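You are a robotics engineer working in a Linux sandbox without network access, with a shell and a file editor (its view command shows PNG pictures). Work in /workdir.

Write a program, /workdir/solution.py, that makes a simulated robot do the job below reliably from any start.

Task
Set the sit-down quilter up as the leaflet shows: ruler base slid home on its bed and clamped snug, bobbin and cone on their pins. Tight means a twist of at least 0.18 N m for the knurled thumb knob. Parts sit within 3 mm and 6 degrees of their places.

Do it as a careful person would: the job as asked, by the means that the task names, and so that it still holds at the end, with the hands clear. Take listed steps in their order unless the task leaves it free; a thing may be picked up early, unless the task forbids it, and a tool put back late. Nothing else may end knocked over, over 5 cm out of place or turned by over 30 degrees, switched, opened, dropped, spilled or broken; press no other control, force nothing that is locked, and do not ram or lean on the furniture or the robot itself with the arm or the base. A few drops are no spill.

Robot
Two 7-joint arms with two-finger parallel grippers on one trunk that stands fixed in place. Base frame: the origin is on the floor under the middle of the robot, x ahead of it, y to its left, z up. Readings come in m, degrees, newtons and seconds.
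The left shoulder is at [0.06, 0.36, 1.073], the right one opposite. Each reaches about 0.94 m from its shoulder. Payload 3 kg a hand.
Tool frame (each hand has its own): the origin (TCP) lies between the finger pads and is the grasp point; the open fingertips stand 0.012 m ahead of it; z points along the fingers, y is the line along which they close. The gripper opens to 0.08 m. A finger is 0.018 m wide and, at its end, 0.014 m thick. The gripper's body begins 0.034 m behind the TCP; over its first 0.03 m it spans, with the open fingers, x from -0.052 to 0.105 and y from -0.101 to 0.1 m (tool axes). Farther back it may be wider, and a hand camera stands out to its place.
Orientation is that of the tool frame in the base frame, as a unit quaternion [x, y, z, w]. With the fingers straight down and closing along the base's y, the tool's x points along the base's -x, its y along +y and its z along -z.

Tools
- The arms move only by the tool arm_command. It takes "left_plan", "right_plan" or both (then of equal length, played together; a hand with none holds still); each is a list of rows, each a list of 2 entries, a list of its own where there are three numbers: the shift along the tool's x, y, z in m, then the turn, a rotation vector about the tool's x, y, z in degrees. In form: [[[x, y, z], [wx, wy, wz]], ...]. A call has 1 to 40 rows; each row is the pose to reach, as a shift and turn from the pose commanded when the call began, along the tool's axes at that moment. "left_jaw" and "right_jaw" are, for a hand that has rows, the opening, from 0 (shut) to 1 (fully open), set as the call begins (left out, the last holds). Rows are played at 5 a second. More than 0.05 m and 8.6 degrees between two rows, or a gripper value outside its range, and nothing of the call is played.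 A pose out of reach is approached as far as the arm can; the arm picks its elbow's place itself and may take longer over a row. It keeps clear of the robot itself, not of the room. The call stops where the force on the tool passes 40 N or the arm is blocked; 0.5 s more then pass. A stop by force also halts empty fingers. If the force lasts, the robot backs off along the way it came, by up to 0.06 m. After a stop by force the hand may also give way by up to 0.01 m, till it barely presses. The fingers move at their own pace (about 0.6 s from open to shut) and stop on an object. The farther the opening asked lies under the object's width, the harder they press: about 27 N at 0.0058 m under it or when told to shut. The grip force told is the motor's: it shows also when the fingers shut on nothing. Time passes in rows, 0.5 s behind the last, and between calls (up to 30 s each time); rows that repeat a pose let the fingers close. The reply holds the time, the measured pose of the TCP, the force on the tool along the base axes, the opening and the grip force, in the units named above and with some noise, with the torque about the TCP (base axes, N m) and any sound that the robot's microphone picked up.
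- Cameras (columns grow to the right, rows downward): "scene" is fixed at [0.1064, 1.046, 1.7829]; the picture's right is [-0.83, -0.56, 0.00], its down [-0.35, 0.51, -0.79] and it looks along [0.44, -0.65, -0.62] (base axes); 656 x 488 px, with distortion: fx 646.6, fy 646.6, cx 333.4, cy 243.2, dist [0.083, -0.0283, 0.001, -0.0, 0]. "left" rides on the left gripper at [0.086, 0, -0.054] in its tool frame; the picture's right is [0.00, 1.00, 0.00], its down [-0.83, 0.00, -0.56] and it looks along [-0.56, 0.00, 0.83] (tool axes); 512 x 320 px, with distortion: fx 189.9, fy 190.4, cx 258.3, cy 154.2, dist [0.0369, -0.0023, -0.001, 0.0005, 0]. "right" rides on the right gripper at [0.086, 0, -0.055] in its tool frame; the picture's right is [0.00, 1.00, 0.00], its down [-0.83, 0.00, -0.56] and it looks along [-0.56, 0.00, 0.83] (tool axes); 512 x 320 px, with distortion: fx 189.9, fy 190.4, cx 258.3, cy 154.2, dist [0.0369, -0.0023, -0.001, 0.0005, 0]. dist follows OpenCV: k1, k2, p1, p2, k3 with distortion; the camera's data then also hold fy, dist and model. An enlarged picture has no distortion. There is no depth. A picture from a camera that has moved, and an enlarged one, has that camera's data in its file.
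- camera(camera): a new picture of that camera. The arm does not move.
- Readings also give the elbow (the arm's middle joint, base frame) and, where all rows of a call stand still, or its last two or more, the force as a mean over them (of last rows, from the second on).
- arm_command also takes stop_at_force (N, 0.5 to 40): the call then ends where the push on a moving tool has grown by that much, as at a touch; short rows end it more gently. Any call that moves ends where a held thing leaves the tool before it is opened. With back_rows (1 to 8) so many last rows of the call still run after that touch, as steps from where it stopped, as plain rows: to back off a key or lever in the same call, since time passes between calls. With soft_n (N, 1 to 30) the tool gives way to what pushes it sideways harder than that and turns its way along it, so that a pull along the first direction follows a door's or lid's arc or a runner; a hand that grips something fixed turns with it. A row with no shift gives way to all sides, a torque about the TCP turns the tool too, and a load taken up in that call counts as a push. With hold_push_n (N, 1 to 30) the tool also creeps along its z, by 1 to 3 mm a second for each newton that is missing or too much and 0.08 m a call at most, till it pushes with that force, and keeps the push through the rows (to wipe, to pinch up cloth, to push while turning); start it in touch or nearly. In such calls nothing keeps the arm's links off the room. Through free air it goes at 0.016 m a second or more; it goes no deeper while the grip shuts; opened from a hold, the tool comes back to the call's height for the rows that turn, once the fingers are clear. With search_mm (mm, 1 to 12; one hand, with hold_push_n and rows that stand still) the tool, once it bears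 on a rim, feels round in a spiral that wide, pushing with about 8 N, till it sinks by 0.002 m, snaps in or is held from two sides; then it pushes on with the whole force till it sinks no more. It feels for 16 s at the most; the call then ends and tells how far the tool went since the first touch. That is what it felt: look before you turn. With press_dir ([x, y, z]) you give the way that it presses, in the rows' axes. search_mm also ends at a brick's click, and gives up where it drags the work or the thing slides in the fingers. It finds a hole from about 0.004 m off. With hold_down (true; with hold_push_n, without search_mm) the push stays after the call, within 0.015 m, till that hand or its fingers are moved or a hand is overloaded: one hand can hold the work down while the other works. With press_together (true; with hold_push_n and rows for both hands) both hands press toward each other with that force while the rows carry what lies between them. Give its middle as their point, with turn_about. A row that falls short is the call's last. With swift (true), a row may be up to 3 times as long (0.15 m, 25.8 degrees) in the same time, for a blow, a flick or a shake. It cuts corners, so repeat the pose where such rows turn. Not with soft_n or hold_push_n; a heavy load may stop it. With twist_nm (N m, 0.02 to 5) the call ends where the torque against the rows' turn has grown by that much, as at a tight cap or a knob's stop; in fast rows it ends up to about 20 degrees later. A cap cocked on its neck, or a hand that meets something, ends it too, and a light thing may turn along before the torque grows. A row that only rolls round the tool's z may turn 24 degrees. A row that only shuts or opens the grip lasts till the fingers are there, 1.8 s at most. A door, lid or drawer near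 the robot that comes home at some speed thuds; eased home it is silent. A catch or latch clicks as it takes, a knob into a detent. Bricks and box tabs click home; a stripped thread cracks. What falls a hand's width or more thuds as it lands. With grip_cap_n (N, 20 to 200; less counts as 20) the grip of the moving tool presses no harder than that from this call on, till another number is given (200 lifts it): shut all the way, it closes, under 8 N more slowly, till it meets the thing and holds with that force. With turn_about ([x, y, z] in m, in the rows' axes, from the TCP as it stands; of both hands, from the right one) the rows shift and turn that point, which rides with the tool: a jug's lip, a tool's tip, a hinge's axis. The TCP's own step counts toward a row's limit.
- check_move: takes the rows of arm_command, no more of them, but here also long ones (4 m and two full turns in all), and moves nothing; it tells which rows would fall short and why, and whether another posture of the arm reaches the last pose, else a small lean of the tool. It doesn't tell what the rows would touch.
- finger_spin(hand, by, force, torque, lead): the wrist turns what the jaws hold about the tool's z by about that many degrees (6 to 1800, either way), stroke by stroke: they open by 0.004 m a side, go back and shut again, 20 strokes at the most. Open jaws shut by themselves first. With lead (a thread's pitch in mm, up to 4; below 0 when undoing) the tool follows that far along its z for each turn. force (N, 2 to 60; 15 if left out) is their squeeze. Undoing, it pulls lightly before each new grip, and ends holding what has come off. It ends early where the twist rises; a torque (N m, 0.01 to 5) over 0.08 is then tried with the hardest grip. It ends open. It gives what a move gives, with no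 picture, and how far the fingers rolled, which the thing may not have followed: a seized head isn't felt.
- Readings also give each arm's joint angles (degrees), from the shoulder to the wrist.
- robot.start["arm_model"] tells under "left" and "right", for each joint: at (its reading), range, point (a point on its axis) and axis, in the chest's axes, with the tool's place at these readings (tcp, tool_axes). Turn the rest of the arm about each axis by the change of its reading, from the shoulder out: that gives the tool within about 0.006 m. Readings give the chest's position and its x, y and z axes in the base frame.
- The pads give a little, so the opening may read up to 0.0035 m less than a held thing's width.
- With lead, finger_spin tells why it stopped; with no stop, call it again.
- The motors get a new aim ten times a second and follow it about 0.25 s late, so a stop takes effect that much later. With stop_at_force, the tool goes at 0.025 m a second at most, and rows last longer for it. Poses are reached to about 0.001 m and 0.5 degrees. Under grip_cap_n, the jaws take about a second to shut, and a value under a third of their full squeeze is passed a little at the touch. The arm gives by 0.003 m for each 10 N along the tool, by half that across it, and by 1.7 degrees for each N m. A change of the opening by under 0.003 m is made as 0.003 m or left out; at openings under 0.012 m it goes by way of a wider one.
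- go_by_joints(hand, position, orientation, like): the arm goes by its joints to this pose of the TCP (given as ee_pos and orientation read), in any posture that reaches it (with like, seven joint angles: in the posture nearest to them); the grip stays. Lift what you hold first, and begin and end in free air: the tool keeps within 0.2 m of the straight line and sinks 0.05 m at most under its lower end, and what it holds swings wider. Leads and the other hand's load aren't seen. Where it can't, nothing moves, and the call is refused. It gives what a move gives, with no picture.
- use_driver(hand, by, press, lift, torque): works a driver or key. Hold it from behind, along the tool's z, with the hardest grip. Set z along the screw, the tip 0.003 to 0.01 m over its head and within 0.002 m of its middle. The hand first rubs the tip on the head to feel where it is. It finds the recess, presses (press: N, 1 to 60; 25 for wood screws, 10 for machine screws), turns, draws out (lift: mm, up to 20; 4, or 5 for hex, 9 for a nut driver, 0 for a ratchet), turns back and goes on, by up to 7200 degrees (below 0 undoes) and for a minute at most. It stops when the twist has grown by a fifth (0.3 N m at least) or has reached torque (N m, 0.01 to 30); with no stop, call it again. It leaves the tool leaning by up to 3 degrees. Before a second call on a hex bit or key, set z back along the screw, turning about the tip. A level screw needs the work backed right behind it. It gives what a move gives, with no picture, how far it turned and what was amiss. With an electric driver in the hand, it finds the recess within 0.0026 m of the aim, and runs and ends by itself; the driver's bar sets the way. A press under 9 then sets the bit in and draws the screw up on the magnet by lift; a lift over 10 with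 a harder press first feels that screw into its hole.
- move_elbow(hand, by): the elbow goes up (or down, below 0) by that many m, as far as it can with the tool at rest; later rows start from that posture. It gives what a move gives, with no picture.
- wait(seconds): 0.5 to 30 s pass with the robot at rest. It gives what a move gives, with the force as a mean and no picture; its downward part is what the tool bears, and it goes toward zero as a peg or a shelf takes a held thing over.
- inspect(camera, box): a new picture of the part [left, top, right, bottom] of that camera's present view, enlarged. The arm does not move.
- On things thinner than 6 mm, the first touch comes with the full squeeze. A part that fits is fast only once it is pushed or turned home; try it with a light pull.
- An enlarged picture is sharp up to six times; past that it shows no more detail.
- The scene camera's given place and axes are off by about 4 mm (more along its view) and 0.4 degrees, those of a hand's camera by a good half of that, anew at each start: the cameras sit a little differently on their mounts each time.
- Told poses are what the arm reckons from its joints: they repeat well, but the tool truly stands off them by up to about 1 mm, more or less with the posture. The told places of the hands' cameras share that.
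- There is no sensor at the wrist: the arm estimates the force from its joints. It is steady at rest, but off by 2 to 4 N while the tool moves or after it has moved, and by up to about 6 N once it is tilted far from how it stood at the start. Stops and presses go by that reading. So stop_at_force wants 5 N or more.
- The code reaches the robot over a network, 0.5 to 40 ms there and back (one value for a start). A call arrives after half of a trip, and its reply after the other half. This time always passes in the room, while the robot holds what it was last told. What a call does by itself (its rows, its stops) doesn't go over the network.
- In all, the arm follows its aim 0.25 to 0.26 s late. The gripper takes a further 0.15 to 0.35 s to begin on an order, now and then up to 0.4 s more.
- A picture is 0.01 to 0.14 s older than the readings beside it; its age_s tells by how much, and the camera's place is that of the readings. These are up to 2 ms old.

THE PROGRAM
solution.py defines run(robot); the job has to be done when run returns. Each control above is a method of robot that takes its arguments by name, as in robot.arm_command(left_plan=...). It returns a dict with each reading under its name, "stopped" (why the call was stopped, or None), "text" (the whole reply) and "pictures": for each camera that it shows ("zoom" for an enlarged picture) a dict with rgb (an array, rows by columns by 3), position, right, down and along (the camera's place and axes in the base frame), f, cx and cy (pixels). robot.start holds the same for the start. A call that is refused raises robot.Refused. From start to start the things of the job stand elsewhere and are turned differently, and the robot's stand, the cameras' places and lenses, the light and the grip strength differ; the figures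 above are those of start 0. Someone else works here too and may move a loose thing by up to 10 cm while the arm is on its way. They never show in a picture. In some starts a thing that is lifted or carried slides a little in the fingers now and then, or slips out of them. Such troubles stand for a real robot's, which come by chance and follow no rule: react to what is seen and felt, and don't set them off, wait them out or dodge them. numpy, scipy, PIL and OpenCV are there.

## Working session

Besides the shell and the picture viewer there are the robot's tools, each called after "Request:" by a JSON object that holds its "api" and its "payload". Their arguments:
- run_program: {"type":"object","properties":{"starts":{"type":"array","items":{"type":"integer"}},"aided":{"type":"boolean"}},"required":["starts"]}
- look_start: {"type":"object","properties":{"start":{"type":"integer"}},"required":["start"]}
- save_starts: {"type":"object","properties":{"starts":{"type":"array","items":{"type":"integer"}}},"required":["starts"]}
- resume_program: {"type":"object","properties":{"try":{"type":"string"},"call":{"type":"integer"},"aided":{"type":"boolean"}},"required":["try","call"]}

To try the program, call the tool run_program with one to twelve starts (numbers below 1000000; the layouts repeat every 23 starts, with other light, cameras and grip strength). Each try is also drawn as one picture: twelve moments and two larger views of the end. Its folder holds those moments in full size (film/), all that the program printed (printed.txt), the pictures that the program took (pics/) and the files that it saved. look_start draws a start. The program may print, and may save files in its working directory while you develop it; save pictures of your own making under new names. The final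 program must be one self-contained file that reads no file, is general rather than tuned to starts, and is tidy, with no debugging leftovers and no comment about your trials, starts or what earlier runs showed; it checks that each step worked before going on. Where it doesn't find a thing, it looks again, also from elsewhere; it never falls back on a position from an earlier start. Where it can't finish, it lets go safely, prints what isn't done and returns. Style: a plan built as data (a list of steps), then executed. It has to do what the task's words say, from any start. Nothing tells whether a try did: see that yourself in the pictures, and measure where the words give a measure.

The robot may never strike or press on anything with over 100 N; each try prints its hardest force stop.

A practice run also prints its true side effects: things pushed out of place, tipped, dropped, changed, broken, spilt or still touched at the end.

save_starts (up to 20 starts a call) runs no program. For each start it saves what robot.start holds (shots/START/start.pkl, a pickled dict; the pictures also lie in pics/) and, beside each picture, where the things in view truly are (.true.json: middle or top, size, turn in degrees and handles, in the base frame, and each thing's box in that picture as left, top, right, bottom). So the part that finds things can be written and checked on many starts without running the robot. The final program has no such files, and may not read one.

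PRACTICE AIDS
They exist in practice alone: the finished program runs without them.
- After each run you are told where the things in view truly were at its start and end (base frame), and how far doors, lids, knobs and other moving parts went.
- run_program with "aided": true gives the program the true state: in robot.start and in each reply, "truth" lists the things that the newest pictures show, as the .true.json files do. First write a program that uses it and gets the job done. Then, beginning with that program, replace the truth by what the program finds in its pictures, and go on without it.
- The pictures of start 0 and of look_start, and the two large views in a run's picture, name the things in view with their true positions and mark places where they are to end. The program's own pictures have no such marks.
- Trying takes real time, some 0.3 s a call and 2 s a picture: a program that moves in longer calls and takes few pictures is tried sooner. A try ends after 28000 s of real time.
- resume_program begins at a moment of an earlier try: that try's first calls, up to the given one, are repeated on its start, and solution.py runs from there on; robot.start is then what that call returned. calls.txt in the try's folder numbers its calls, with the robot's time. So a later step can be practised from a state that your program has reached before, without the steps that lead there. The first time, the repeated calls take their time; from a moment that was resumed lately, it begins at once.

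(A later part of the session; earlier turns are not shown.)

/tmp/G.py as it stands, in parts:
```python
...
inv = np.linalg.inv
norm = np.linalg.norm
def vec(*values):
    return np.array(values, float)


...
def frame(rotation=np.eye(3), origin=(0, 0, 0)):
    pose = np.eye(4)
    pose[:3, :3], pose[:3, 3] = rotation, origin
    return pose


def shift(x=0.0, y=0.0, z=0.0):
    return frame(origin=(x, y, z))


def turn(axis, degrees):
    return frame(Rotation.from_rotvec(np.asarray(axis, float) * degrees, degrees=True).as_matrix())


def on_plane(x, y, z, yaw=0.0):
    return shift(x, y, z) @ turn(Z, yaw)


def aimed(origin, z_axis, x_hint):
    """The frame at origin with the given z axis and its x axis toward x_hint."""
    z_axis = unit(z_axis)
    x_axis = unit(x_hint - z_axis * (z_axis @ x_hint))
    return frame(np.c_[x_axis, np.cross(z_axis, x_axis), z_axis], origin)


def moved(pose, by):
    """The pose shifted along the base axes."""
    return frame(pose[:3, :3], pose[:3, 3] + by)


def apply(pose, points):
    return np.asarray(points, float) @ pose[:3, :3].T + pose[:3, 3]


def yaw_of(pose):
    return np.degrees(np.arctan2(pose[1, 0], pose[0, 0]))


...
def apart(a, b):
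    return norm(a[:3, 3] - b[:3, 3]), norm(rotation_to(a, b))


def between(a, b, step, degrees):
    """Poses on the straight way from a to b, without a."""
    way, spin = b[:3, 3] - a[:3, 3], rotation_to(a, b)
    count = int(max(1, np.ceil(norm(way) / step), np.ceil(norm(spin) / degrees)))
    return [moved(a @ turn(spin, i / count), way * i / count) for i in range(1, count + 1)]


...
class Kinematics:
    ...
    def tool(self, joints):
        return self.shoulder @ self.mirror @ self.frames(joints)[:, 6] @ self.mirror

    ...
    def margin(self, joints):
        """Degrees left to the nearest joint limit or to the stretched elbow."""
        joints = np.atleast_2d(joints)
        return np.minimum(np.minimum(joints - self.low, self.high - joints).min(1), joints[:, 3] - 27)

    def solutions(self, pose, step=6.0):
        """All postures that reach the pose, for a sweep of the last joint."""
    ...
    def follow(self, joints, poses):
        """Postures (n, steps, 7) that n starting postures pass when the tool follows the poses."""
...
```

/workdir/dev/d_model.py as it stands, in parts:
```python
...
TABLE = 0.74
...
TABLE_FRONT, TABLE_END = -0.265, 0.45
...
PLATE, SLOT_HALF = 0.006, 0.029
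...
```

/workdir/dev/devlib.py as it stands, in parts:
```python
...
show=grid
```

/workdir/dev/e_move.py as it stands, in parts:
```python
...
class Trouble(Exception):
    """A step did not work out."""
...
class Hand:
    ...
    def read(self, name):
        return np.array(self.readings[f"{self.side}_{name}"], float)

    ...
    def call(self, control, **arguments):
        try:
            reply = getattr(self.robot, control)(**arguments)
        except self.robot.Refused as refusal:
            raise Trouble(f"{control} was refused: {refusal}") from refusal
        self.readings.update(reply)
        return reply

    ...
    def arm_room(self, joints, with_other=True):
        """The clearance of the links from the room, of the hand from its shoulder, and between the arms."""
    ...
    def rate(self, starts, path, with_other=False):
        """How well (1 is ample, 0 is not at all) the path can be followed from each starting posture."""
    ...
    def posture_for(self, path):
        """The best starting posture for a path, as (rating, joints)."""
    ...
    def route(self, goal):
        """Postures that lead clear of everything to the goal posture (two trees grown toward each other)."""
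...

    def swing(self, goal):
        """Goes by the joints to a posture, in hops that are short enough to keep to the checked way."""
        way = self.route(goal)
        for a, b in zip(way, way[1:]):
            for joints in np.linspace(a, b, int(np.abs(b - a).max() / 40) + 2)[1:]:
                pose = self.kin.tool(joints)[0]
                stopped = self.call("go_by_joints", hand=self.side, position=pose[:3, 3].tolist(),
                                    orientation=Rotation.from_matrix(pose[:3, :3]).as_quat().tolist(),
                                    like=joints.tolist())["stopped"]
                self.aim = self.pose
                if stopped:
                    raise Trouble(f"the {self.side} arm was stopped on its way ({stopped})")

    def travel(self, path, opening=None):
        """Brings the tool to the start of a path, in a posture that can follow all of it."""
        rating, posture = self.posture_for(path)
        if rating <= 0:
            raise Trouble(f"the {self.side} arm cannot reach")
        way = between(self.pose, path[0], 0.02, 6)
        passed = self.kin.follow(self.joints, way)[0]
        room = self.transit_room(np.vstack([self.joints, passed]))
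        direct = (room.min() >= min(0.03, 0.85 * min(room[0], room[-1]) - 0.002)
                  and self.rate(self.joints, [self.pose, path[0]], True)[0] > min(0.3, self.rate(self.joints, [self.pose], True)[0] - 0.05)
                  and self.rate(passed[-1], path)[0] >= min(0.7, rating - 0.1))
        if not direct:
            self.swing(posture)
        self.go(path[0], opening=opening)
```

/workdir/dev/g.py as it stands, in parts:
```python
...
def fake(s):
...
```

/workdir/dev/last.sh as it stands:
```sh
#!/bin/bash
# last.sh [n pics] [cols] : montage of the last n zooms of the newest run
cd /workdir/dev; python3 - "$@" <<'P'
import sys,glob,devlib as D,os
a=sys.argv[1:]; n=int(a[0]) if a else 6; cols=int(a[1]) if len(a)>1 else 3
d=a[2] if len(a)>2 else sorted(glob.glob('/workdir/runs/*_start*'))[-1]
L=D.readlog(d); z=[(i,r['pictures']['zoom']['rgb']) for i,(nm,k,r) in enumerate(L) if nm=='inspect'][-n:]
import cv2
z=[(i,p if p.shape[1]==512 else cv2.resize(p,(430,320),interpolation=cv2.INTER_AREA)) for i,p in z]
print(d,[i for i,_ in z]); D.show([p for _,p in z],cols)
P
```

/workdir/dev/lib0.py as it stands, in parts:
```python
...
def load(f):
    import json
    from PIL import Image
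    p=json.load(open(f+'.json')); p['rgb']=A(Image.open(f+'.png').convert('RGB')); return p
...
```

```bash
cd /workdir && ls; ls runs pics shots | head -120; cat dev/e8.py dev/e9.py; nproc; free -g
```

```text
__pycache__
dev
pics
runs
shots
solution.py
start0
pics:
a.png
b.png
c.png
m0.png
m1.png

runs:
001_start0
003_start0
004_start0
005_start0
006_start0
007_start0
007_start1
007_start10
007_start11
007_start2
007_start3
007_start4
007_start5
007_start6
007_start7
007_start8
007_start9
008_start0
009_start0
010_start0
011_start0
012_start0

shots:
0
1
10
11
2
3
4
5
6
7
8
9
def run(robot):
    room,L,R=mk(robot,M)
    L.calibrate()
    B=on_plane(0.7432,0.4673,TABLE+PLATE,-8.26)@turn(X,180)
    g=aimed((0.005,-0.0476,STUD[2]),Z,-X)
    ge=aimed((-0.056,-0.028,0.003),X,-Y)
    Be=M@on_plane(TABLE_FRONT-0.022,0.27,PLATE,45)@turn(X,180)@shift(*-ge[:2,3])
    path=[up(B@g,0.08),B@g,up(B@g,0.04),up(Be@g,0.04),Be@g,up(Be@g,0.1)]
    L.travel(path,0.06)
    L.go(B@g); L.settle(B@g); L.fingers(0); L.fingers(0)
    L.go(up(B@g,0.04),step=0.01); L.call('wait',seconds=1); L.look(apply(L.pose,(0,0,0.03)),0.2)
    L.go(up(Be@g,0.04),step=0.015,degrees=4)
    print(L.slide(up(Be@g,0.0005),step=0.008))
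    L.fingers(0.06); L.go(up(Be@g,0.16))
    v=L.look(apply(Be,(0.01,-0.02,0)),0.2)
    B2,sh=fit([PLATE_UNDERSIDE],Be,[v],vec(.01,.01,.0005,.1,.1,4),0.006); print(sh,(inv(Be)@B2)[:3,3],rotation_to(Be,B2))
    room.things['base']=[b.at(B2) for b in BRACKET+[RODS,Block((FRONT,OPEN_END,0),(BACK,SHUT_END,PLATE))]]
    G0=B2@ge
    L.travel([G0@shift(z=-0.045),G0,up(G0,0.05)],0.04)
    L.settle(G0@shift(z=-0.045)); L.look(apply(L.pose,(0,0,0.06)),0.2)
    L.go(G0,step=0.01); L.settle(G0); L.call('wait',seconds=1); L.fingers(0); L.fingers(0); scenezoom(L,G0[:3,3],0.2)
    L.go(up(G0,0.05),step=0.008); L.call('wait',seconds=1); scenezoom(L,G0[:3,3],0.2); L.look(apply(L.pose,(0,0,0.06)),0.2)
def run(robot):
    room,L,R=resumed(robot)
    def snap(): L.look(apply(L.pose,(0,0,0.06)),0.2)
    P=M@shift(-0.2,0.27,0.2)@frame((inv(M)@L.pose)[:3,:3])
    L.go(P,step=0.015); snap()
    for a in (-30,-50,-70,-90):
        L.go(P@turn(Z,a),degrees=4); L.call('wait',seconds=2); snap()
    L.go(P@turn(Z,-180),degrees=4); snap()
2
               total        used        free      shared  buff/cache   available
Mem:               3           0           3           0           0           3
Swap:              0           0           0
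```

View /workdir/start0/pics/000_scene.png

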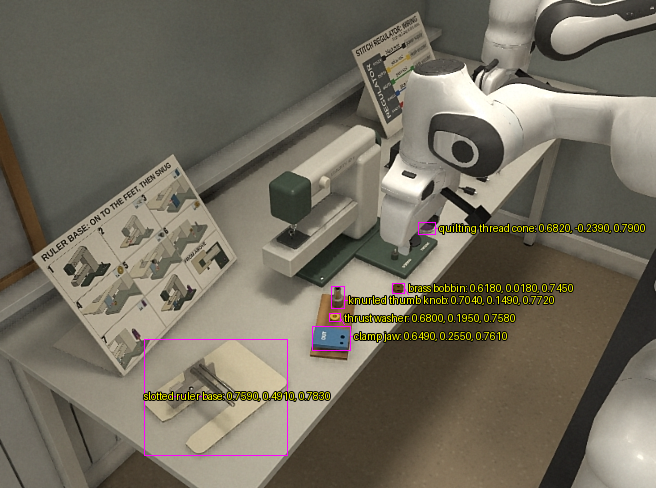

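```bash
cd /workdir/dev && cat > t20.py <<'E'
from g import *
S=pickle.load(open('survey.pkl','rb'))
print(S[0].keys()); print(S[0]['T'])
for s in range(12):
    M=on_plane(*S[s]['M'][:2,3],TABLE,yaw_of(S[s]['M']))
    B=inv(M)@S[s]['B']
    out=f"{s:2d} M({M[0,3]:.3f},{M[1,3]:.3f},{yaw_of(M):.1f}) B({B[0,3]*1e3:.0f},{B[1,3]*1e3:.0f},{yaw_of(B):.0f})"
    T=S[s]['T']
    for k,t in (T.items() if isinstance(T,dict) else [(t['name'],t) for t in T]):
        if 'base' in k: continue
        p=t.get('middle',t.get('top')) if isinstance(t,dict) else t
        q=apply(inv(M),p)*1e3
        out+=f" {k.split()[-1]}({q[0]:.0f},{q[1]:.0f}"+(f",{t.get('turn',t.get('turn_deg'))}" if 'jaw' in k else '')+")"
    print(out)
E
python3 t20.py; cat /workdir/shots/0/pics/000_scene.true.json | head -60
```

```text
dict_keys(['M', 'T', 'vs', 'B'])
{'base': {'name': 'slotted ruler base', 'centre': [0.759, 0.491, 0.783], 'size': [0.23, 0.087, 0.186], 'yaw': 82.0, 'tilt': 90, 'foot_top_z': [0.74, 0.827], 'box': [144, 339, 287, 455]}, 'jaw': {'name': 'clamp jaw', 'centre': [0.649, 0.255, 0.761], 'size': [0.052, 0.076, 0.01], 'yaw': -62.0, 'tilt': 0, 'foot_top_z': [0.756, 0.766], 'box': [312, 326, 350, 350]}, 'washer': {'name': 'thrust washer', 'centre': [0.68, 0.195, 0.758], 'size': [0.022, 0.021, 0.005], 'yaw': -62.0, 'tilt': 0, 'foot_top_z': [0.756, 0.761], 'box': [329, 313, 340, 321]}, 'bobbin': {'name': 'brass bobbin', 'centre': [0.618, 0.018, 0.745], 'size': [0.025, 0.025, 0.011], 'yaw': -83.0, 'tilt': 0, 'foot_top_z': [0.74, 0.751], 'box': [392, 283, 404, 293]}, 'cone': {'name': 'quilting thread cone', 'centre': [0.682, -0.239, 0.79], 'size': [0.049, 0.049, 0.1], 'yaw': 164.0, 'tilt': 0, 'foot_top_z': [0.74, 0.84], 'box': [418, 222, 435, 234]}, 'knob': {'name': 'knurled thumb knob', 'centre':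 [0.704, 0.149, 0.772], 'size': [0.028, 0.028, 0.049], 'yaw': -62.0, 'tilt': 180, 'foot_top_z': [0.748, 0.797], 'box': [331, 286, 344, 308]}}
{"time_s": 0.0, "things": [{"name": "slotted ruler base", "centre": [0.759, 0.491, 0.783], "size": [0.23, 0.087, 0.186], "yaw": 82.0, "tilt": 90, "foot_top_z": [0.74, 0.827], "box": [144, 339, 287, 455]}, {"name": "clamp jaw", "centre": [0.649, 0.255, 0.761], "size": [0.052, 0.076, 0.01], "yaw": -62.0, "tilt": 0, "foot_top_z": [0.756, 0.766], "box": [312, 326, 350, 350]}, {"name": "thrust washer", "centre": [0.68, 0.195, 0.758], "size": [0.022, 0.021, 0.005], "yaw": -62.0, "tilt": 0, "foot_top_z": [0.756, 0.761], "box": [329, 313, 340, 321]}, {"name": "brass bobbin", "centre": [0.618, 0.018, 0.745], "size": [0.025, 0.025, 0.011], "yaw": -83.0, "tilt": 0, "foot_top_z": [0.74, 0.751], "box": [392, 283, 404, 293]}, {"name": "quilting thread cone", "centre": [0.682, -0.239, 0.79], "size": [0.049, 0.049, 0.1], "yaw": 164.0, "tilt": 0, "foot_top_z": [0.74, 0.84], "box": [418, 222, 435, 234]}, {"name": "knurled thumb knob", "centre": [0.704, 0.149, 0.772], "size": [0.028, 0.028, 0.049], "yaw": -62.0, "tilt": 180, "foot_top_z": [0.748, 0.797], "box": [331, 286, 344, 308]}]}Traceback (most recent call last):
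  File "/workdir/dev/t20.py", line 12, in <module>
    q=apply(inv(M),p)*1e3
      ~~~~~^^^^^^^^^^
  File "<string>", line 56, in apply
ValueError: matmul: Input operand 0 does not have enough dimensions (has 0, gufunc core with signature (n?,k),(k,m?)->(n?,m?) requires 1)
```

```bash
cd /workdir/dev && cat > t20.py <<'E'
from g import *
S=pickle.load(open('survey.pkl','rb'))
for s in range(12):
    M=on_plane(*S[s]['M'][:2,3],TABLE,yaw_of(S[s]['M']))
    B=inv(M)@S[s]['B']
    out=f"{s:2d} M({M[0,3]:.3f},{M[1,3]:.3f},{yaw_of(M):.1f}) B({B[0,3]*1e3:.0f},{B[1,3]*1e3:.0f},{yaw_of(B):.0f})"
    T=S[s]['T']
    for k in ('jaw','washer','knob','bobbin','cone'):
        if k not in T: continue
        t=T[k]; q=apply(inv(M),t['centre'])*1e3
        out+=f" {k}({q[0]:.0f},{q[1]:.0f}"+(f",{t['yaw']:.0f}" if 'jaw' in k else '')+")"
    print(out)
ims=[S[s]['vs'][1] for s in range(12)]
print(type(ims[0]))
E
python3 t20.py
```

```text
 0 M(0.831,0.206,-0.1) B(-86,259,-8) jaw(-182,48,-62) washer(-151,-12) knob(-126,-57) bobbin(-212,-189) cone(-148,-446)
 1 M(0.780,0.111,-0.0) B(-36,211,4) jaw(-118,31,-112) washer(-144,-31) knob(-164,-79) bobbin(-228,-199) cone(-134,-458)
 2 M(0.779,0.109,0.2) B(-82,238,19) jaw(-163,-42,-92) washer(-166,-109) knob(-169,-160) bobbin(-57,94) cone(28,-557)
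 3 M(0.781,0.106,-0.6) B(-33,267,-3) jaw(-176,52,-72) washer(-155,-11) knob(-139,-61) bobbin(73,-53) cone(-163,-187)
 4 M(0.782,0.107,-0.4) B(-102,247,-14) jaw(-97,10,-96) washer(-103,-57) knob(-108,-109) bobbin(-48,97) cone(-194,-498)
 5 M(0.779,0.309,-0.2) B(-77,248,31) jaw(-155,12,-108) washer(-175,-52) knob(-191,-102) bobbin(-187,-189) cone(59,-461)
 6 M(0.780,0.109,-0.3) B(-57,235,-21) jaw(-126,9,-91) washer(-127,-58) knob(-128,-110) bobbin(-76,-184) cone(14,-493)
 7 M(0.778,0.106,0.0) B(-70,214,-2) jaw(-198,12,-90) washer(-198,-55) knob(-198,-107) bobbin(-77,-58) cone(-184,-198)
 8 M(0.881,0.056,-0.3) B(-52,239,9) jaw(-145,0,-113) washer(-171,-62) knob(-192,-110) bobbin(-93,-206) cone(-92,-516)
 9 M(0.780,0.005,-0.1) B(-120,212,-1) jaw(-188,55,-90) washer(-188,-12) knob(-187,-64) bobbin(-96,-111) cone(-161,-147)
10 M(0.783,0.157,-0.4) B(-107,232,27) jaw(-115,57,-88) washer(-113,-10) knob(-110,-62) bobbin(79,-377) cone(-93,-198)
11 M(0.781,0.107,-0.1) B(-19,234,21) jaw(-119,-18,-88) washer(-116,-85) knob(-114,-137) bobbin(98,41) cone(-41,-477)
<class 'tuple'>
```

```bash
cd /workdir/dev && ./last.sh 6 3 /workdir/runs/012_start0; cat > t21.py <<'E'
from g import *
for s in range(12):
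    st=pickle.load(open(f'/workdir/shots/{s}/start.pkl','rb')); p=st['pictures']['scene']
    print(s,np.round(p['position'],2),np.round(p['along'],2),round(p['f']),np.round(st['left_ee_pos'],2),np.round(st['right_ee_pos'],2),st['chest position'])
E
python3 t21.py
```

```text
/workdir/runs/012_start0 [2, 5, 8, 11, 14, 16]
0 [0.11 1.05 1.78] [ 0.44 -0.65 -0.62] 647 [0.46 0.28 1.15] [ 0.52 -0.16  1.16] [-0.0002, 0.0001, 1.0731]
1 [0.11 0.56 2.06] [ 0.42 -0.39 -0.82] 647 [0.55 0.19 1.16] [ 0.61 -0.22  1.17] [-0.0, -0.0, 1.073]
2 [ 0.6  -0.83  1.57] [ 0.04  0.74 -0.67] 467 [0.65 0.22 1.14] [ 0.51 -0.25  1.15] [0.0002, 0.0001, 1.073]
3 [0.23 1.13 1.68] [ 0.36 -0.73 -0.57] 647 [0.56 0.37 1.14] [ 0.65 -0.15  1.19] [0.0, -0.0002, 1.0731]
4 [0.33 0.59 1.75] [ 0.33 -0.38 -0.86] 647 [0.53 0.18 1.22] [ 0.51 -0.22  1.21] [-0.0001, -0.0, 1.073]
5 [0.21 0.95 1.58] [ 0.49 -0.61 -0.62] 534 [0.47 0.36 1.17] [ 0.61 -0.03  1.2 ] [0.0001, 0.0, 1.073]
6 [0.28 0.63 1.68] [ 0.43 -0.47 -0.77] 647 [0.6  0.26 1.21] [ 0.5  -0.26  1.15] [0.0, -0.0001, 1.073]
7 [0.15 0.66 1.54] [ 0.51 -0.55 -0.66] 566 [0.59 0.36 1.13] [ 0.62 -0.21  1.21] [-0.0, 0.0002, 1.0731]
8 [0.58 0.82 1.54] [ 0.22 -0.76 -0.61] 499 [0.55 0.22 1.16] [ 0.59 -0.31  1.21] [-0.0001, -0.0001, 1.073]
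9 [0.33 0.74 1.44] [ 0.4  -0.76 -0.52] 514 [0.65 0.23 1.21] [ 0.54 -0.27  1.13] [0.0001, -0.0, 1.0728]
10 [ 0.4  -0.92  2.27] [ 0.16  0.6  -0.78] 647 [0.48 0.34 1.14] [ 0.61 -0.16  1.2 ] [0.0001, 0.0002, 1.0732]
11 [0.28 0.71 1.6 ] [ 0.44 -0.59 -0.68] 600 [0.61 0.18 1.19] [ 0.48 -0.22  1.17] [0.0, -0.0, 1.0731]
```

View /workdir/pics/a.png

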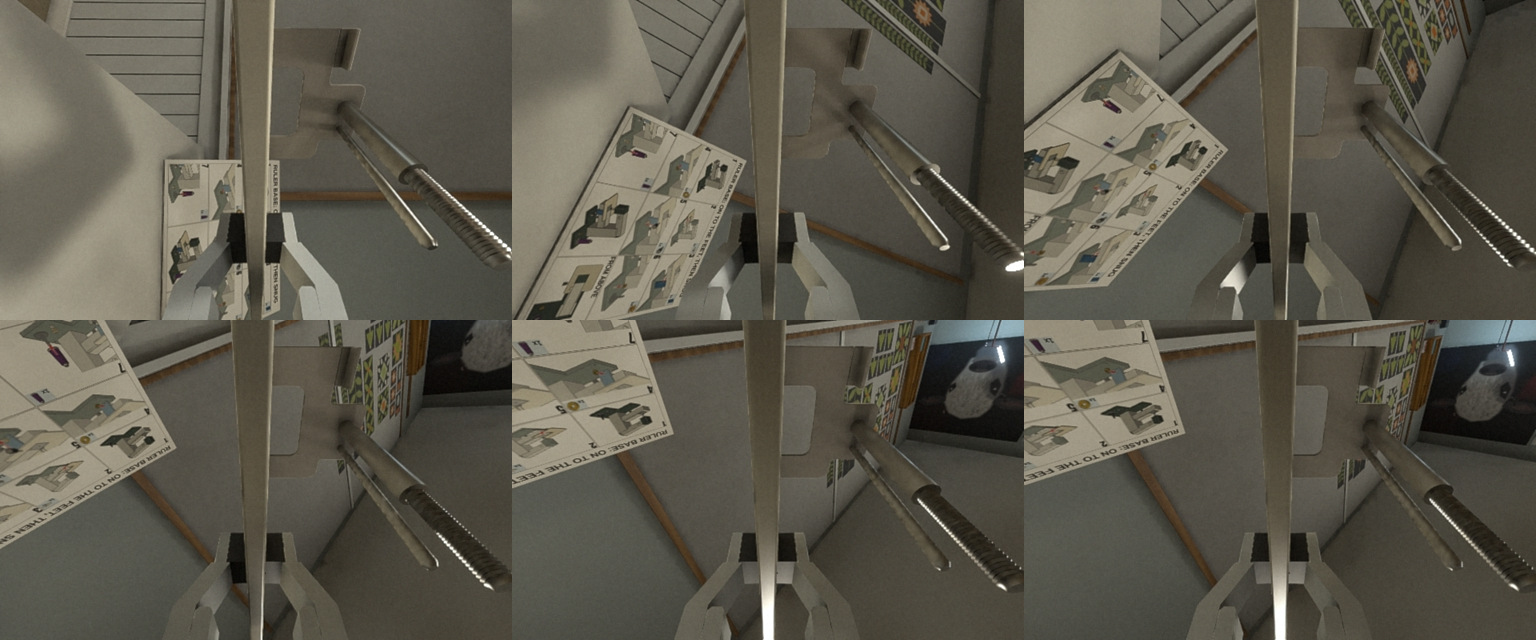

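```bash
cd /workdir/dev && python3 - <<'E'
s=open('e_move.py').read()
old=s[s.index("    def swing(self, goal):"):s.index("    def travel(self")]
new='''    def hop(self, joints):
        pose = self.kin.tool(joints)[0]
        stopped = self.call("go_by_joints", hand=self.side, position=pose[:3, 3].tolist(),
                            orientation=Rotation.from_matrix(pose[:3, :3]).as_quat().tolist(),
                            like=joints.tolist())["stopped"]
        self.aim = pose if not stopped and apart(self.pose, pose)[0] < 0.004 else self.pose
        if stopped:
            raise Trouble(f"the {self.side} arm was stopped on its way ({stopped})")

    def swing(self, goal):
        """Goes by the joints to a posture, in hops that are short enough to keep to the checked way."""
        way = self.route(goal)
        for a, b in zip(way, way[1:]):
            for joints in np.linspace(a, b, int(np.abs(b - a).max() / 40) + 2)[1:]:
                self.hop(joints)

    def postures_along(self, goals, then):
        """Postures that keep the tool on the way through the goals and can then follow a path."""
        ways, costs = self.joints[None, None], np.zeros(1)
        for pose in [pose for a, b in zip([self.pose] + goals, goals) for pose in between(a, b, 0.06, 16)]:
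            joints = self.kin.solutions(pose, 2.0)
            if not len(joints):
                raise Trouble(f"the {self.side} arm cannot reach")
            good = np.minimum(np.minimum(self.kin.margin(joints) / 15, self.arm_room(joints) / 0.03), 1)
            totals = costs + (norm(joints[:, None] - ways[:, -1], axis=-1) / 30) ** 3
            ways = np.concatenate([ways[totals.argmin(1)], joints[:, None]], 1)
            costs = totals.min(1) + 10 * (1 - good) ** 2 + 1000 * (good < 0.1)
        good = self.rate(ways[:, -1], then)
        costs += 40 * (1 - good) ** 2 + 1000 * (good < 0.1)
        if costs.min() > 1000:
            raise Trouble(f"the {self.side} arm finds no way to turn")
        self.cost = costs.min(), good[costs.argmin()]
        return ways[costs.argmin(), 1:]

'''
open('e_move.py','w').write(s.replace(old,new))
E
cat > t22.py <<'E'
from g import *
import time
for s in (0,1,5,8,9,10):
  for psi in (0,15):
    S,M,room,L,R=fake(s)
    ge=aimed((-0.056,-0.028,0.003),X,-Y)@turn(Y,0)
    ge=shift(-0.056,-0.028,0.003)@turn(Z,-psi)@aimed((0,0,0),X,-Y)
    Be=M@on_plane(TABLE_FRONT-0.022,0.24,PLATE,45-psi)@turn(X,180)@shift(*-ge[:2,3])
    G0=Be@ge
    r,q=L.posture_for([G0@shift(z=-0.045),G0,moved(G0,0.05*Z)])
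    q=L.kin.follow(q,between(G0@shift(z=-0.045),G0,0.02,8)+between(G0,moved(G0,0.05*Z),0.02,8))[0,-1]
    P=L.kin.tool(q)[0]
    L.readings.update({'left_ee_pos':P[:3,3],'left_orientation':Rotation.from_matrix(P[:3,:3]).as_quat(),'left_joint angles':q})
    start=M@shift(0,0.16,0.143)@ge; home=M@shift(0,-0.036,0.143)@ge
    for pitch,hy in ((70,20),(80,20),(70,0)):
        c=apply(M,(-0.2,0.24,0.22))
        d=turn(Z,hy)[:3,:3]@vec(np.cos(np.radians(pitch)),0,-np.sin(np.radians(pitch)))
        H=aimed(c,d,P[:3,0])
        H=aimed(c,d,turn(Z,hy)[:3,:3]@Y*np.sign(P[1,0]))
        goals=[frame(P[:3,:3],c-0.06*Z),H,H@turn(Z,90),H@turn(Z,180),frame(start[:3,:3],c),start]
        t=time.time()
        try:
            W=L.postures_along(goals,[start,home])
            J=np.abs(np.diff(np.vstack([q,W]),axis=0)).max()
            print(s,psi,pitch,hy,'r%.2f'%r,len(W),np.round(L.cost,2),'jump',round(J),'margin',L.kin.margin(W).min().round(),'room',L.arm_room(W).min().round(3),np.round(W[-1]),round(time.time()-t,1))
        except Trouble as e: print(s,psi,pitch,hy,e)
E
python3 t22.py
```

```text
0 0 70 20 the left arm cannot reach
0 0 80 20 the left arm cannot reach
0 0 70 0 the left arm cannot reach
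0 15 70 20 the left arm finds no way to turn
0 15 80 20 the left arm finds no way to turn
0 15 70 0 the left arm finds no way to turn
1 0 70 20 the left arm cannot reach
1 0 80 20 the left arm cannot reach
1 0 70 0 the left arm cannot reach
1 15 70 20 the left arm cannot reach
1 15 80 20 the left arm finds no way to turn
1 15 70 0 r0.96 30 [992.72   0.24] jump 264 margin 4.0 room 0.063 [ -65.   88.   70.  118.  151.   42. -152.] 0.3
5 0 70 20 the left arm finds no way to turn
5 0 80 20 the left arm finds no way to turn
5 0 70 0 the left arm finds no way to turn
5 15 70 20 r0.94 29 [995.39   0.85] jump 266 margin 13.0 room 0.098 [ -82.   84.   72.  113.  129.   24. -128.] 0.2
5 15 80 20 the left arm finds no way to turn
5 15 70 0 the left arm finds no way to turn
8 0 70 20 the left arm finds no way to turn
8 0 80 20 the left arm cannot reach
8 0 70 0 the left arm cannot reach
8 15 70 20 the left arm cannot reach
8 15 80 20 the left arm cannot reach
8 15 70 0 the left arm cannot reach
9 0 70 20 r0.94 29 [20.85  1.  ] jump 32 margin 10.0 room 0.098 [  73.   55.  -51.  113. -139.   46.  -74.] 0.2
9 0 80 20 r0.94 31 [23.  1.] jump 31 margin 9.0 room 0.098 [  73.   55.  -51.  113. -139.   46.  -74.] 0.2
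9 0 70 0 r0.94 30 [35.21  1.  ] jump 34 margin 3.0 room 0.098 [  71.   53.  -49.  113. -140.   48.  -76.] 0.2
9 15 70 20 the left arm cannot reach
9 15 80 20 the left arm cannot reach
9 15 70 0 the left arm cannot reach
10 0 70 20 the left arm cannot reach
10 0 80 20 the left arm cannot reach
10 0 70 0 the left arm cannot reach
10 15 70 20 r1.00 29 [842.77   0.35] jump 219 margin 3.0 room 0.071 [ -69.   87.   71.  117.  147.   37. -148.] 0.3
10 15 80 20 r1.00 31 [829.76   0.35] jump 232 margin 3.0 room 0.071 [ -69.   87.   71.  117.  147.   37. -148.] 0.3
10 15 70 0 r1.00 30 [981.38   0.35] jump 264 margin 12.0 room 0.071 [ -69.   87.   71.  117.  147.   37. -148.] 0.3
```

```bash
cd /workdir/dev && cat > t22.py <<'E'
from g import *
import time
for s in (0,1,5,8,9,10):
  for psi in (0,10,20):
    S,M,room,L,R=fake(s)
    ge=shift(-0.056,-0.028,0.003)@turn(Z,psi)@aimed((0,0,0),X,-Y)
    Be=M@on_plane(TABLE_FRONT-0.022,0.24,PLATE,45+psi)@turn(X,180)@shift(*-ge[:2,3])
    G0=Be@ge
    r,q=L.posture_for([G0@shift(z=-0.045),G0,moved(G0,0.05*Z)])
    q=L.kin.follow(q,between(G0@shift(z=-0.045),G0,0.02,8)+between(G0,moved(G0,0.05*Z),0.02,8))[0,-1]
    P=L.kin.tool(q)[0]
    L.readings.update({'left_ee_pos':P[:3,3],'left_orientation':Rotation.from_matrix(P[:3,:3]).as_quat(),'left_joint angles':q})
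    start=M@shift(0,0.17,0.143)@ge; home=M@shift(0,-0.036,0.143)@ge
    out=[]
    for pitch,hy,x in itertools.product((72,),(20,45,70),(-0.18,-0.1)):
        c=apply(M,(x,0.24,0.22))
        d=turn(Z,hy)[:3,:3]@vec(np.cos(np.radians(pitch)),0,-np.sin(np.radians(pitch)))
        H=aimed(c,d,turn(Z,hy)[:3,:3]@Y*np.sign(P[1,0]))
        goals=[H,H@turn(Z,90),H@turn(Z,180),start]
        t=time.time()
        try:
            W=L.postures_along(goals,[start,home])
            J=np.abs(np.diff(np.vstack([q,W]),axis=0)).max()
            out.append(f"{hy},{x}:{L.cost[0]:.0f}/{L.cost[1]:.1f}")
        except Trouble as e: out.append(f"{hy},{x}:--")
    print(s,psi,np.round(P[:3,2],2),'r%.2f'%r,np.round(q),' '.join(out))
E
python3 t22.py
```

```text
0 0 [0.71 0.71 0.  ] r1.00 [  19.   40.   -8.  141. -122.   86.   93.] 20,-0.18:-- 20,-0.1:-- 45,-0.18:-- 45,-0.1:-- 70,-0.18:-- 70,-0.1:--
0 10 [0.71 0.71 0.  ] r1.00 [  19.   40.   -8.  141. -122.   86.   93.] 20,-0.18:-- 20,-0.1:-- 45,-0.18:42/0.8 45,-0.1:39/0.8 70,-0.18:23/0.9 70,-0.1:24/0.9
0 20 [0.71 0.71 0.  ] r1.00 [  19.   40.   -8.  141. -122.   86.   93.] 20,-0.18:-- 20,-0.1:-- 45,-0.18:24/0.9 45,-0.1:22/0.9 70,-0.18:15/1.0 70,-0.1:16/1.0
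1 0 [0.71 0.71 0.  ] r0.96 [  36.   39.   -6.  143. -104.   87.   93.] 20,-0.18:76/0.7 20,-0.1:72/0.7 45,-0.18:40/0.9 45,-0.1:40/0.8 70,-0.18:22/0.9 70,-0.1:22/0.9
1 10 [0.71 0.71 0.  ] r0.96 [  36.   39.   -6.  143. -104.   87.   93.] 20,-0.18:40/0.8 20,-0.1:37/0.9 45,-0.18:28/0.9 45,-0.1:24/0.9 70,-0.18:18/1.0 70,-0.1:15/1.0
1 20 [0.71 0.71 0.  ] r0.96 [  36.   39.   -6.  143. -104.   87.   93.] 20,-0.18:29/1.0 20,-0.1:28/1.0 45,-0.18:21/1.0 45,-0.1:18/1.0 70,-0.18:17/1.0 70,-0.1:12/1.0
5 0 [0.71 0.7  0.  ] r0.94 [  -2.   38.   -4.  149. -141.   94.   96.] 20,-0.18:-- 20,-0.1:-- 45,-0.18:-- 45,-0.1:-- 70,-0.18:-- 70,-0.1:--
5 10 [0.71 0.7  0.  ] r0.94 [  -2.   38.   -4.  149. -141.   94.   96.] 20,-0.18:-- 20,-0.1:-- 45,-0.18:-- 45,-0.1:-- 70,-0.18:-- 70,-0.1:--
5 20 [0.71 0.7  0.  ] r0.94 [  -2.   38.   -4.  149. -141.   94.   96.] 20,-0.18:-- 20,-0.1:-- 45,-0.18:56/0.7 45,-0.1:51/0.7 70,-0.18:32/0.9 70,-0.1:27/0.9
8 0 [ 0.71  0.7  -0.  ] r1.00 [  41.   45.  -12.  126. -102.   79.   82.] 20,-0.18:40/0.8 20,-0.1:45/0.8 45,-0.18:19/0.9 45,-0.1:21/0.9 70,-0.18:13/0.9 70,-0.1:17/0.9
8 10 [ 0.71  0.7  -0.  ] r1.00 [  41.   45.  -12.  126. -102.   79.   82.] 20,-0.18:24/0.9 20,-0.1:28/0.9 45,-0.18:14/1.0 45,-0.1:15/1.0 70,-0.18:10/1.0 70,-0.1:13/1.0
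8 20 [ 0.71  0.7  -0.  ] r1.00 [  41.   45.  -12.  126. -102.   79.   82.] 20,-0.18:19/1.0 20,-0.1:24/1.0 45,-0.18:11/1.0 45,-0.1:12/1.0 70,-0.18:10/1.0 70,-0.1:12/1.0
9 0 [ 0.71  0.71 -0.  ] r0.94 [ 80.  49. -34. 135. -78.  65.  84.] 20,-0.18:39/0.9 20,-0.1:39/0.9 45,-0.18:17/1.0 45,-0.1:19/1.0 70,-0.18:9/1.0 70,-0.1:11/1.0
9 10 [ 0.71  0.71 -0.  ] r0.94 [ 80.  49. -34. 135. -78.  65.  84.] 20,-0.18:30/1.0 20,-0.1:30/1.0 45,-0.18:16/1.0 45,-0.1:16/1.0 70,-0.18:9/1.0 70,-0.1:9/1.0
9 20 [ 0.71  0.71 -0.  ] r0.94 [ 80.  49. -34. 135. -78.  65.  84.] 20,-0.18:28/1.0 20,-0.1:28/1.0 45,-0.18:15/1.0 45,-0.1:15/1.0 70,-0.18:8/1.0 70,-0.1:9/1.0
10 0 [0.71 0.7  0.  ] r1.00 [  39.   40.  -15.  145. -109.   82.   97.] 20,-0.18:-- 20,-0.1:-- 45,-0.18:-- 45,-0.1:-- 70,-0.18:31/0.8 70,-0.1:32/0.8
10 10 [0.71 0.7  0.  ] r1.00 [  39.   40.  -15.  145. -109.   82.   97.] 20,-0.18:62/0.7 20,-0.1:-- 45,-0.18:41/0.8 45,-0.1:32/0.9 70,-0.18:20/1.0 70,-0.1:19/1.0
10 20 [0.71 0.7  0.  ] r1.00 [  39.   40.  -15.  145. -109.   82.   97.] 20,-0.18:41/0.9 20,-0.1:-- 45,-0.18:27/0.9 45,-0.1:22/1.0 70,-0.18:16/1.0 70,-0.1:13/1.0
```

```bash
cd /workdir/dev && cat > t23.py <<'E'
from g import *
for s in (0,5,10):
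  S,M,room,L,R=fake(s)
  for side in (-1,1):
   for psi in (0,10,20):
    ge=shift(-0.056,-0.028,0.003)@turn(Z,psi)@aimed((0,0,0),X,side*Y)
    for y0 in (0.17,0.145):
      start=M@shift(0,y0,0.143)@ge; home=M@shift(0,-0.036,0.143)@ge
      Q=L.kin.solutions(start,2.0); 
      if not len(Q): print(s,side,psi,y0,'none'); continue
      r=L.rate(Q,[start,home]); o=''
      for fam in (Q[:,4]<0,Q[:,4]>0):
        if fam.any():
          i=np.argmax(np.where(fam,r,-9)); e=L.kin.follow(Q[i],between(start,home,0.03,8))[0,-1]
          o+=f" | {r[i]:.2f} {np.round(Q[i]).astype(int)} {np.round(e).astype(int)}"
      print(s,side,psi,y0,o)
E
python3 t23.py
```

```text
0 -1 0 0.17  | 0.60 [  70   89  -71  111 -155   45  -26] [  81   90  -74   96 -135   22  -46] | 0.12 [ -68   90   71  111  156   47 -156] [ -45   97   74  107  162   65 -165]
0 -1 0 0.145  | 0.68 [  71   86  -70  110 -154   43  -30] [  80   87  -73   97 -135   24  -48] | 0.13 [ -66   91   72  112  157   49 -158] [ -46   97   74  107  162   65 -166]
0 -1 10 0.17  | 1.00 [  60   65  -58  110 -149   45  -58] [  70   65  -56   99 -120   35  -85] | -0.06 [ -66   91   71  114  161   61 -160] [ -42   98   74  107  165   79 -167]
0 -1 10 0.145  | 1.00 [  54   55  -49  111 -148   49  -70] [  62   56  -44  100 -125   43  -91] | -0.01 [ -64   92   71  114  161   63 -162] [ -42   99   74  107  164   78 -168]
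0 -1 20 0.17  | 1.00 [  11   39   -4  113 -149   64 -102] [  22   45    5  101 -131   69 -118] | -0.26 [ -64   96   72  115  163   74 -166] [ -37  103   77  105  164   90 -171]
0 -1 20 0.145  | 1.00 [   7   39    2  113 -148   66 -106] [  17   46   10  101 -133   72 -119] | -0.20 [ -61   96   72  115  164   76 -166] [ -37  102   76  105  165   91 -170]
0 1 0 0.17  | -0.43 [  72   98  -75  110 -154   41 -198] [  82   98  -80   94 -137   16 -215] | 0.12 [-68  90  71 111 156  47  24] [-45  97  74 107 162  65  15]
0 1 0 0.145  | 0.07 [  51   53  -48  113 -163   56  118] [  60   54  -43  103 -143   46  100] | 0.13 [ 114  -91 -108  112  157   49   22] [ 134  -97 -106  107  162   65   14]
0 1 10 0.17  | 0.73 [-133  -51  136  112 -153   52  108] [-123  -52  142  101 -128   47   86] | -0.06 [-66  91  71 114 161  61  20] [-42  98  74 107 165  79  13]
0 1 10 0.145  | 0.89 [  47   49  -42  112 -151   52  104] [  55   51  -36  101 -129   48   84] | -0.01 [ 116  -92 -109  114  161   63   18] [ 138  -99 -106  107  164   78   12]
0 1 20 0.17  | 1.00 [  11   39   -4  113 -149   64   78] [  22   45    5  101 -131   69   62] | -0.26 [-64  96  72 115 163  74  14] [-37 103  77 105 164  90   9]
0 1 20 0.145  | 1.00 [   7   39    2  113 -148   66   74] [  17   46   10  101 -133   72   61] | -0.20 [ 119  -96 -108  115  164   76   14] [ 143 -102 -104  105  165   91   10]
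5 -1 0 0.17  | 0.42 [  67   92  -70  123 -158   60  -18] [  85   87  -71  116 -147   37  -33] | 0.36 [  96  -88 -109  117  149   38 -150] [ 115  -94 -110  122  158   61 -164]
5 -1 0 0.145  | 0.46 [  69   90  -70  123 -157   57  -20] [  85   86  -70  116 -147   37  -33] | 0.36 [ -82   88   70  119  150   41 -152] [ -65   94   70  122  158   61 -164]
5 -1 10 0.17  | 0.71 [  67   88  -70  120 -153   47  -26] [  85   87  -73  112 -134   25  -45] | 0.21 [ -82   88   69  121  156   52 -156] [ -61   96   70  124  161   75 -167]
5 -1 10 0.145  | 0.81 [  70   87  -70  120 -152   44  -28] [  85   86  -73  112 -134   25  -45] | 0.18 [ -81   89   69  123  157   55 -158] [ -62   96   70  124  160   75 -167]
5 -1 20 0.17  | 1.00 [  52   55  -54  120 -149   51  -64] [  67   52  -50  116 -122   46  -87] | 0.09 [ -80   89   69  124  161   67 -160] [ -57   98   71  123  163   89 -168]
5 -1 20 0.145  | 1.00 [  46   47  -46  122 -148   55  -74] [  57   45  -40  117 -126   54  -93] | 0.03 [ 102  -90 -111  125  161   69 -162] [ 123  -99 -109  123  162   89 -169]
5 1 0 0.17  | 0.08 [  68   97  -71  122 -156   58 -194] [  86   91  -72  116 -147   34 -208] | 0.36 [  96  -88 -109  117  149   38   30] [ 115  -94 -110  122  158   61   16]
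5 1 0 0.145  | 0.10 [-108  -97  109  122 -155   54 -194] [ -93  -93  107  115 -147   33 -206] | 0.36 [  98  -88 -110  119  150   41   28] [ 115  -94 -110  122  158   61   16]
5 1 10 0.17  | 0.00 [-136  -49  131  124 -164   62  118] [-121  -45  138  119 -141   54   99] | 0.21 [  98  -88 -111  121  156   52   24] [ 119  -96 -110  124  161   75   13]
5 1 10 0.145  | 0.17 [  47   48  -48  124 -161   61  116] [  59   45  -43  119 -141   54   99] | 0.18 [-81  89  69 123 157  55  22] [-62  96  70 124 160  75  13]
5 1 20 0.17  | 0.80 [  41   45  -44  122 -152   57  106] [  54   43  -36  117 -127   56   86] | 0.09 [-80  89  69 124 161  67  20] [-57  98  71 123 163  89  12]
5 1 20 0.145  | 1.00 [  43   45  -43  122 -149   57  104] [  54   43  -36  117 -127   56   86] | 0.03 [ 102  -90 -111  125  161   69   18] [ 123  -99 -109  123  162   89   11]
10 -1 0 0.17  | 0.81 [  79   83  -69  119 -152   45  -32] [  89   85  -72  103 -128   23  -56] | 0.10 [ 111  -89 -111  122  157   56 -158] [ 137  -97 -107  114  162   74 -167]
10 -1 0 0.145  | 0.94 [  81   83  -69  118 -150   42  -34] [  89   85  -72  103 -128   22  -55] | 0.09 [ 113  -90 -110  122  158   58 -160] [ 137  -98 -107  114  162   74 -167]
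10 -1 10 0.17  | 1.00 [  52   44  -41  121 -149   57  -78] [  60   47  -33  107 -124   53  -99] | -0.02 [ -67   90   69  124  161   70 -162] [ -39   99   73  113  164   87 -169]
10 -1 10 0.145  | 1.00 [  44   39  -31  121 -148   60  -86] [  51   44  -22  108 -128   58 -103] | -0.08 [ -63   90   69  124  162   73 -162] [ -38   98   73  113  165   88 -168]
10 -1 20 0.17  | 1.00 [   2   35   12  122 -148   73 -108] [  14   45   21  107 -132   81 -122] | -0.25 [ -63   94   70  124  163   83 -166] [ -34  103   75  110  164   99 -171]
10 -1 20 0.145  | 1.00 [  -3   37   19  122 -148   76 -112] [   9   47   27  107 -135   83 -124] | -0.18 [ 120  -94 -110  124  164   86 -166] [ 147 -102 -105  110  165   99 -170]
10 1 0 0.17  | 0.20 [-122  -49  131  123 -160   60  116] [-113  -50  138  109 -137   49   95] | 0.10 [-69  89  69 122 157  56  22] [-43  97  73 114 162  74  13]
10 1 0 0.145  | 0.37 [  57   47  -46  122 -158   59  112] [  65   49  -39  109 -138   50   94] | 0.09 [-67  90  70 122 158  58  20] [-43  98  73 114 162  74  13]
10 1 10 0.17  | 1.00 [  52   44  -41  121 -149   57  102] [  60   47  -33  107 -124   53   81] | -0.02 [ 113  -90 -111  124  161   70   18] [ 141  -99 -107  113  164   87   11]
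10 1 10 0.145  | 1.00 [  44   39  -31  121 -148   60   94] [  51   44  -22  108 -128   58   77] | -0.08 [-63  90  69 124 162  73  18] [-38  98  73 113 165  88  12]
10 1 20 0.17  | 1.00 [   2   35   12  122 -148   73   72] [  14   45   21  107 -132   81   58] | -0.25 [ 117  -94 -110  124  163   83   14] [ 146 -103 -105  110  164   99    9]
10 1 20 0.145  | 1.00 [  -3   37   19  122 -148   76   68] [   9   47   27  107 -135   83   56] | -0.18 [-60  94  70 124 164  86  14] [-33 102  75 110 165  99  10]
```

```bash
cd /workdir/dev && cat > t22.py <<'E'
from g import *
import time
for s in (0,1,5,8,9,10):
  for psi in (10,):
    S,M,room,L,R=fake(s)
    ge=shift(-0.057,-0.028,0.003)@turn(Z,psi)@aimed((0,0,0),X,-Y)
    Be=M@on_plane(TABLE_FRONT-0.022,0.24,PLATE,45+psi)@turn(X,180)@shift(*-ge[:2,3])
    G0=Be@ge
    r,q=L.posture_for([G0@shift(z=-0.045),G0,moved(G0,0.05*Z)])
    q=L.kin.follow(q,between(G0@shift(z=-0.045),G0,0.02,8)+between(G0,moved(G0,0.05*Z),0.02,8))[0,-1]
    P=L.kin.tool(q)[0]
    L.readings.update({'left_ee_pos':P[:3,3],'left_orientation':Rotation.from_matrix(P[:3,:3]).as_quat(),'left_joint angles':q})
    start=M@shift(0,0.155,0.143)@ge; home=M@shift(0,-0.036,0.143)@ge
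    out=[]
    for pitch,hy,x,mid in itertools.product((72,),(70,),(-0.14,-0.08),(None,25,45)):
        c=apply(M,(x,0.24,0.22))
        d=turn(Z,hy)[:3,:3]@vec(np.cos(np.radians(pitch)),0,-np.sin(np.radians(pitch)))
        H=aimed(c,d,turn(Z,hy)[:3,:3]@Y*np.sign(P[1,0]))
        goals=[H,H@turn(Z,90),H@turn(Z,180)]+([M@on_plane(x,0.19,0.146,mid)@frame(ge[:3,:3])] if mid else [])+[start]
        t=time.time()
        try:
            W=L.postures_along(goals,[start,home])
            J=np.abs(np.diff(np.vstack([q,W]),axis=0)).max()
            out.append(f"{x},{mid}:{L.cost[0]:.0f}/{L.cost[1]:.1f}")
        except Trouble as e: out.append(f"{x},{mid}:{str(e)[-8:]}")
    print(s,psi,'r%.2f'%r,' '.join(out))
    if s==5: print(np.round(W).astype(int))
E
python3 t22.py
```

```text
0 10 r1.00 -0.14,None:23/0.9 -0.14,25:21/1.0 -0.14,45:19/0.9 -0.08,None:22/0.9 -0.08,25:18/0.9 -0.08,45:17/1.0
1 10 r0.96 -0.14,None:14/0.9 -0.14,25:14/1.0 -0.14,45:14/1.0 -0.08,None:15/0.9 -0.08,25:14/0.9 -0.08,45:15/1.0
5 10 r0.94 -0.14,None:59/0.7 -0.14,25:38/0.7 -0.14,45:32/0.8 -0.08,None:55/0.7 -0.08,25:34/0.8 -0.08,45:29/0.8
[[ -18   25    7  146 -140   70   84]
 [ -35   20   22  138 -128   49   68]
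 [ -44   20   28  128 -103   36   44]
 [ -57   26   45  119  -74   40   16]
 [ -57   34   50  104  -52   54   -2]
 [ -55   32   47  104  -50   53  -18]
 [ -53   31   44  105  -48   52  -34]
 [ -50   30   41  105  -46   51  -50]
 [ -48   29   38  105  -44   50  -66]
 [ -45   28   35  105  -42   49  -82]
 [ -43   27   32  105  -40   48  -98]
 [ -40   26   29  106  -38   47 -114]
 [ -37   26   26  106  -37   46 -130]
 [ -35   25   23  106  -35   46 -146]
 [ -32   24   20  106  -33   45 -162]
 [ -29   24   17  106  -31   44 -178]
 [ -26   24   13  106  -30   44 -194]
 [ -14   22    1  112  -50   34 -176]
 [   0   24  -12  115  -74   32 -152]
 [  20   29  -30  116  -92   34 -130]
 [  30   36  -35  116 -104   44 -114]
 [  45   51  -48  116 -102   49 -102]
 [  54   58  -57  118 -120   41  -82]
 [  61   69  -64  119 -140   40  -56]
 [  69   86  -70  120 -153   46  -28]]
8 10 r1.00 -0.14,None:12/1.0 -0.14,25:12/1.0 -0.14,45:12/1.0 -0.08,None:11/1.0 -0.08,25:11/1.0 -0.08,45:12/1.0
9 10 r0.94 -0.14,None:9/1.0 -0.14,25:9/1.0 -0.14,45:9/1.0 -0.08,None:9/1.0 -0.08,25:9/1.0 -0.08,45:10/1.0
10 10 r1.00 -0.14,None:19/0.9 -0.14,25:18/0.9 -0.14,45:16/1.0 -0.08,None:19/0.9 -0.08,25:18/0.9 -0.08,45:18/1.0
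```

```bash
cd /workdir/dev && cat > t24.py <<'E'
from g import *
S=pickle.load(open('survey.pkl','rb'))
print([ (type(a), getattr(a,'shape',None) if not isinstance(a,dict) else list(a)) for a in S[0]['vs'][0]])
E
python3 t24.py; cat t13.py t14.py; cat t11.py
```

```text
[(<class 'dict'>, ['rgb', 'f', 'cx', 'cy']), (<class 'numpy.ndarray'>, (4, 4))]
from g import *
import pickle
S=pickle.load(open('survey.pkl','rb'))
ims=[]
for s in (0,3,5,8,9,11):
    M=S[s]['M']; v=View(*S[s]['vs'][0]); im=v.rgb.astype(np.uint8).copy()
    wire(v,[prism(rectangle(-0.25,-1,0.3,0.45),0,0),np.array([[(0.13,0.35,0),(0.188,-0.064,0)],[(0.29,0.372,0.26),(0.348,-0.042,0.26)]])],M,im)
    ims.append(im)
D.show(ims,3)
from g import *
import pickle
S=pickle.load(open('survey.pkl','rb'))
for s in range(12):
    M=S[s]['M']; vs=[View(*v) for v in S[s]['vs']]
    F=Lines([[(-0.262,-0.3,0),(-0.262,0.42,0),-X]],bright)
    P,sh=fit([F],M,vs,vec(.02,0,0,0,0,0),0.012)
    sc,B=scan([PLATE_UNDERSIDE],vs[:1],[M@on_plane(-0.06,0.25,PLATE,a)@turn(X,180) for a in range(-180,180,8)],grid((-.16,.16,.008),(-.2,.2,.008),(0,0,1)),0.006)
    B,s2=fit([PLATE_UNDERSIDE],B,vs[:3],vec(.02,.02,.001,.1,.1,6),0.008)
    print(s,(inv(M)@P)[0,3].round(4),round(sh,2),round(sc,2),round(s2,2),apply(B,(0.012,-0.025,-0.037))-S[s]['T']['base']['centre'],round(yaw_of(B)+90-S[s]['T']['base']['yaw'],1))
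    S[s]['B']=B
pickle.dump(S,open('survey.pkl','wb'))
from t10 import *
L9=D.readlog(9)
vk=[VL(L9,44)]+[V4(4,i) for i in (20,21,22,23,25,26,27,28,38)]
def mk(p):
    q={k:v/1000 for k,v in p.items()}
    return [Outline([round_solid(q['r1'],0,q['h1']),round_solid(q['r2'],q['h1'],q['h2'])],None)],shift(q['x'],q['y'],0.748)
pk=bundle(mk,dict(x=704.5,y=149,r1=14,h1=23,r2=7,h2=49),vk,(8,5,3,2.5))
def mw(p):
    q={k:v/1000 for k,v in p.items()}
    return [Outline([round_solid(q['r1'],q['h0'],q['h1'])],yellow)],shift(q['x'],q['y'],0.748)
vw=[VL(L9,i) for i in (24,27,30,33,36,39)]+[VL(L,i) for i in (7,9,22,26,28,36,40)]
pw=bundle(mw,dict(x=681,y=195,r1=11,h0=8,h1=13),vw,(8,5,3,2.5))
fs=sorted(glob.glob('../runs/005_start0/pics/*zoom.png'))
v5=[V4(5,int(os.path.basename(f)[:3]),DR) for f in fs]
def mc(p):
    q={k:v/1000 for k,v in p.items()}
    return [Outline([round_solid(q['r1'],q['h0'],q['h1'],q['r2'])],purple),Outline([round_solid(q['r3'],q['h1'],0.1)],None,keep=lambda P:P[:,2]>0.094)],shift(q['x'],q['y'],0.74)
pc=bundle(mc,dict(x=682,y=-239,r1=22.5,r2=17.5,h0=8,h1=88,r3=10),right+v5,(8,5,3,2.5))
dots(vk[:4]+vk[5:7],*mk(pk),name='a')
dots(v5+right[4:],*mc(pc),name='b')
```

```bash
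cd /workdir/dev && cat > t24.py <<'E'
from g import *
S=pickle.load(open('survey.pkl','rb'))
ims=[]
for s,k in ((3,(2,3,4)),(10,(2,3,4)),(8,(2,4,5))):
    ims+=[S[s]['vs'][i][0]['rgb'] for i in k]
D.show(ims,3)
E
python3 t24.py
```

```text
(no output)
```

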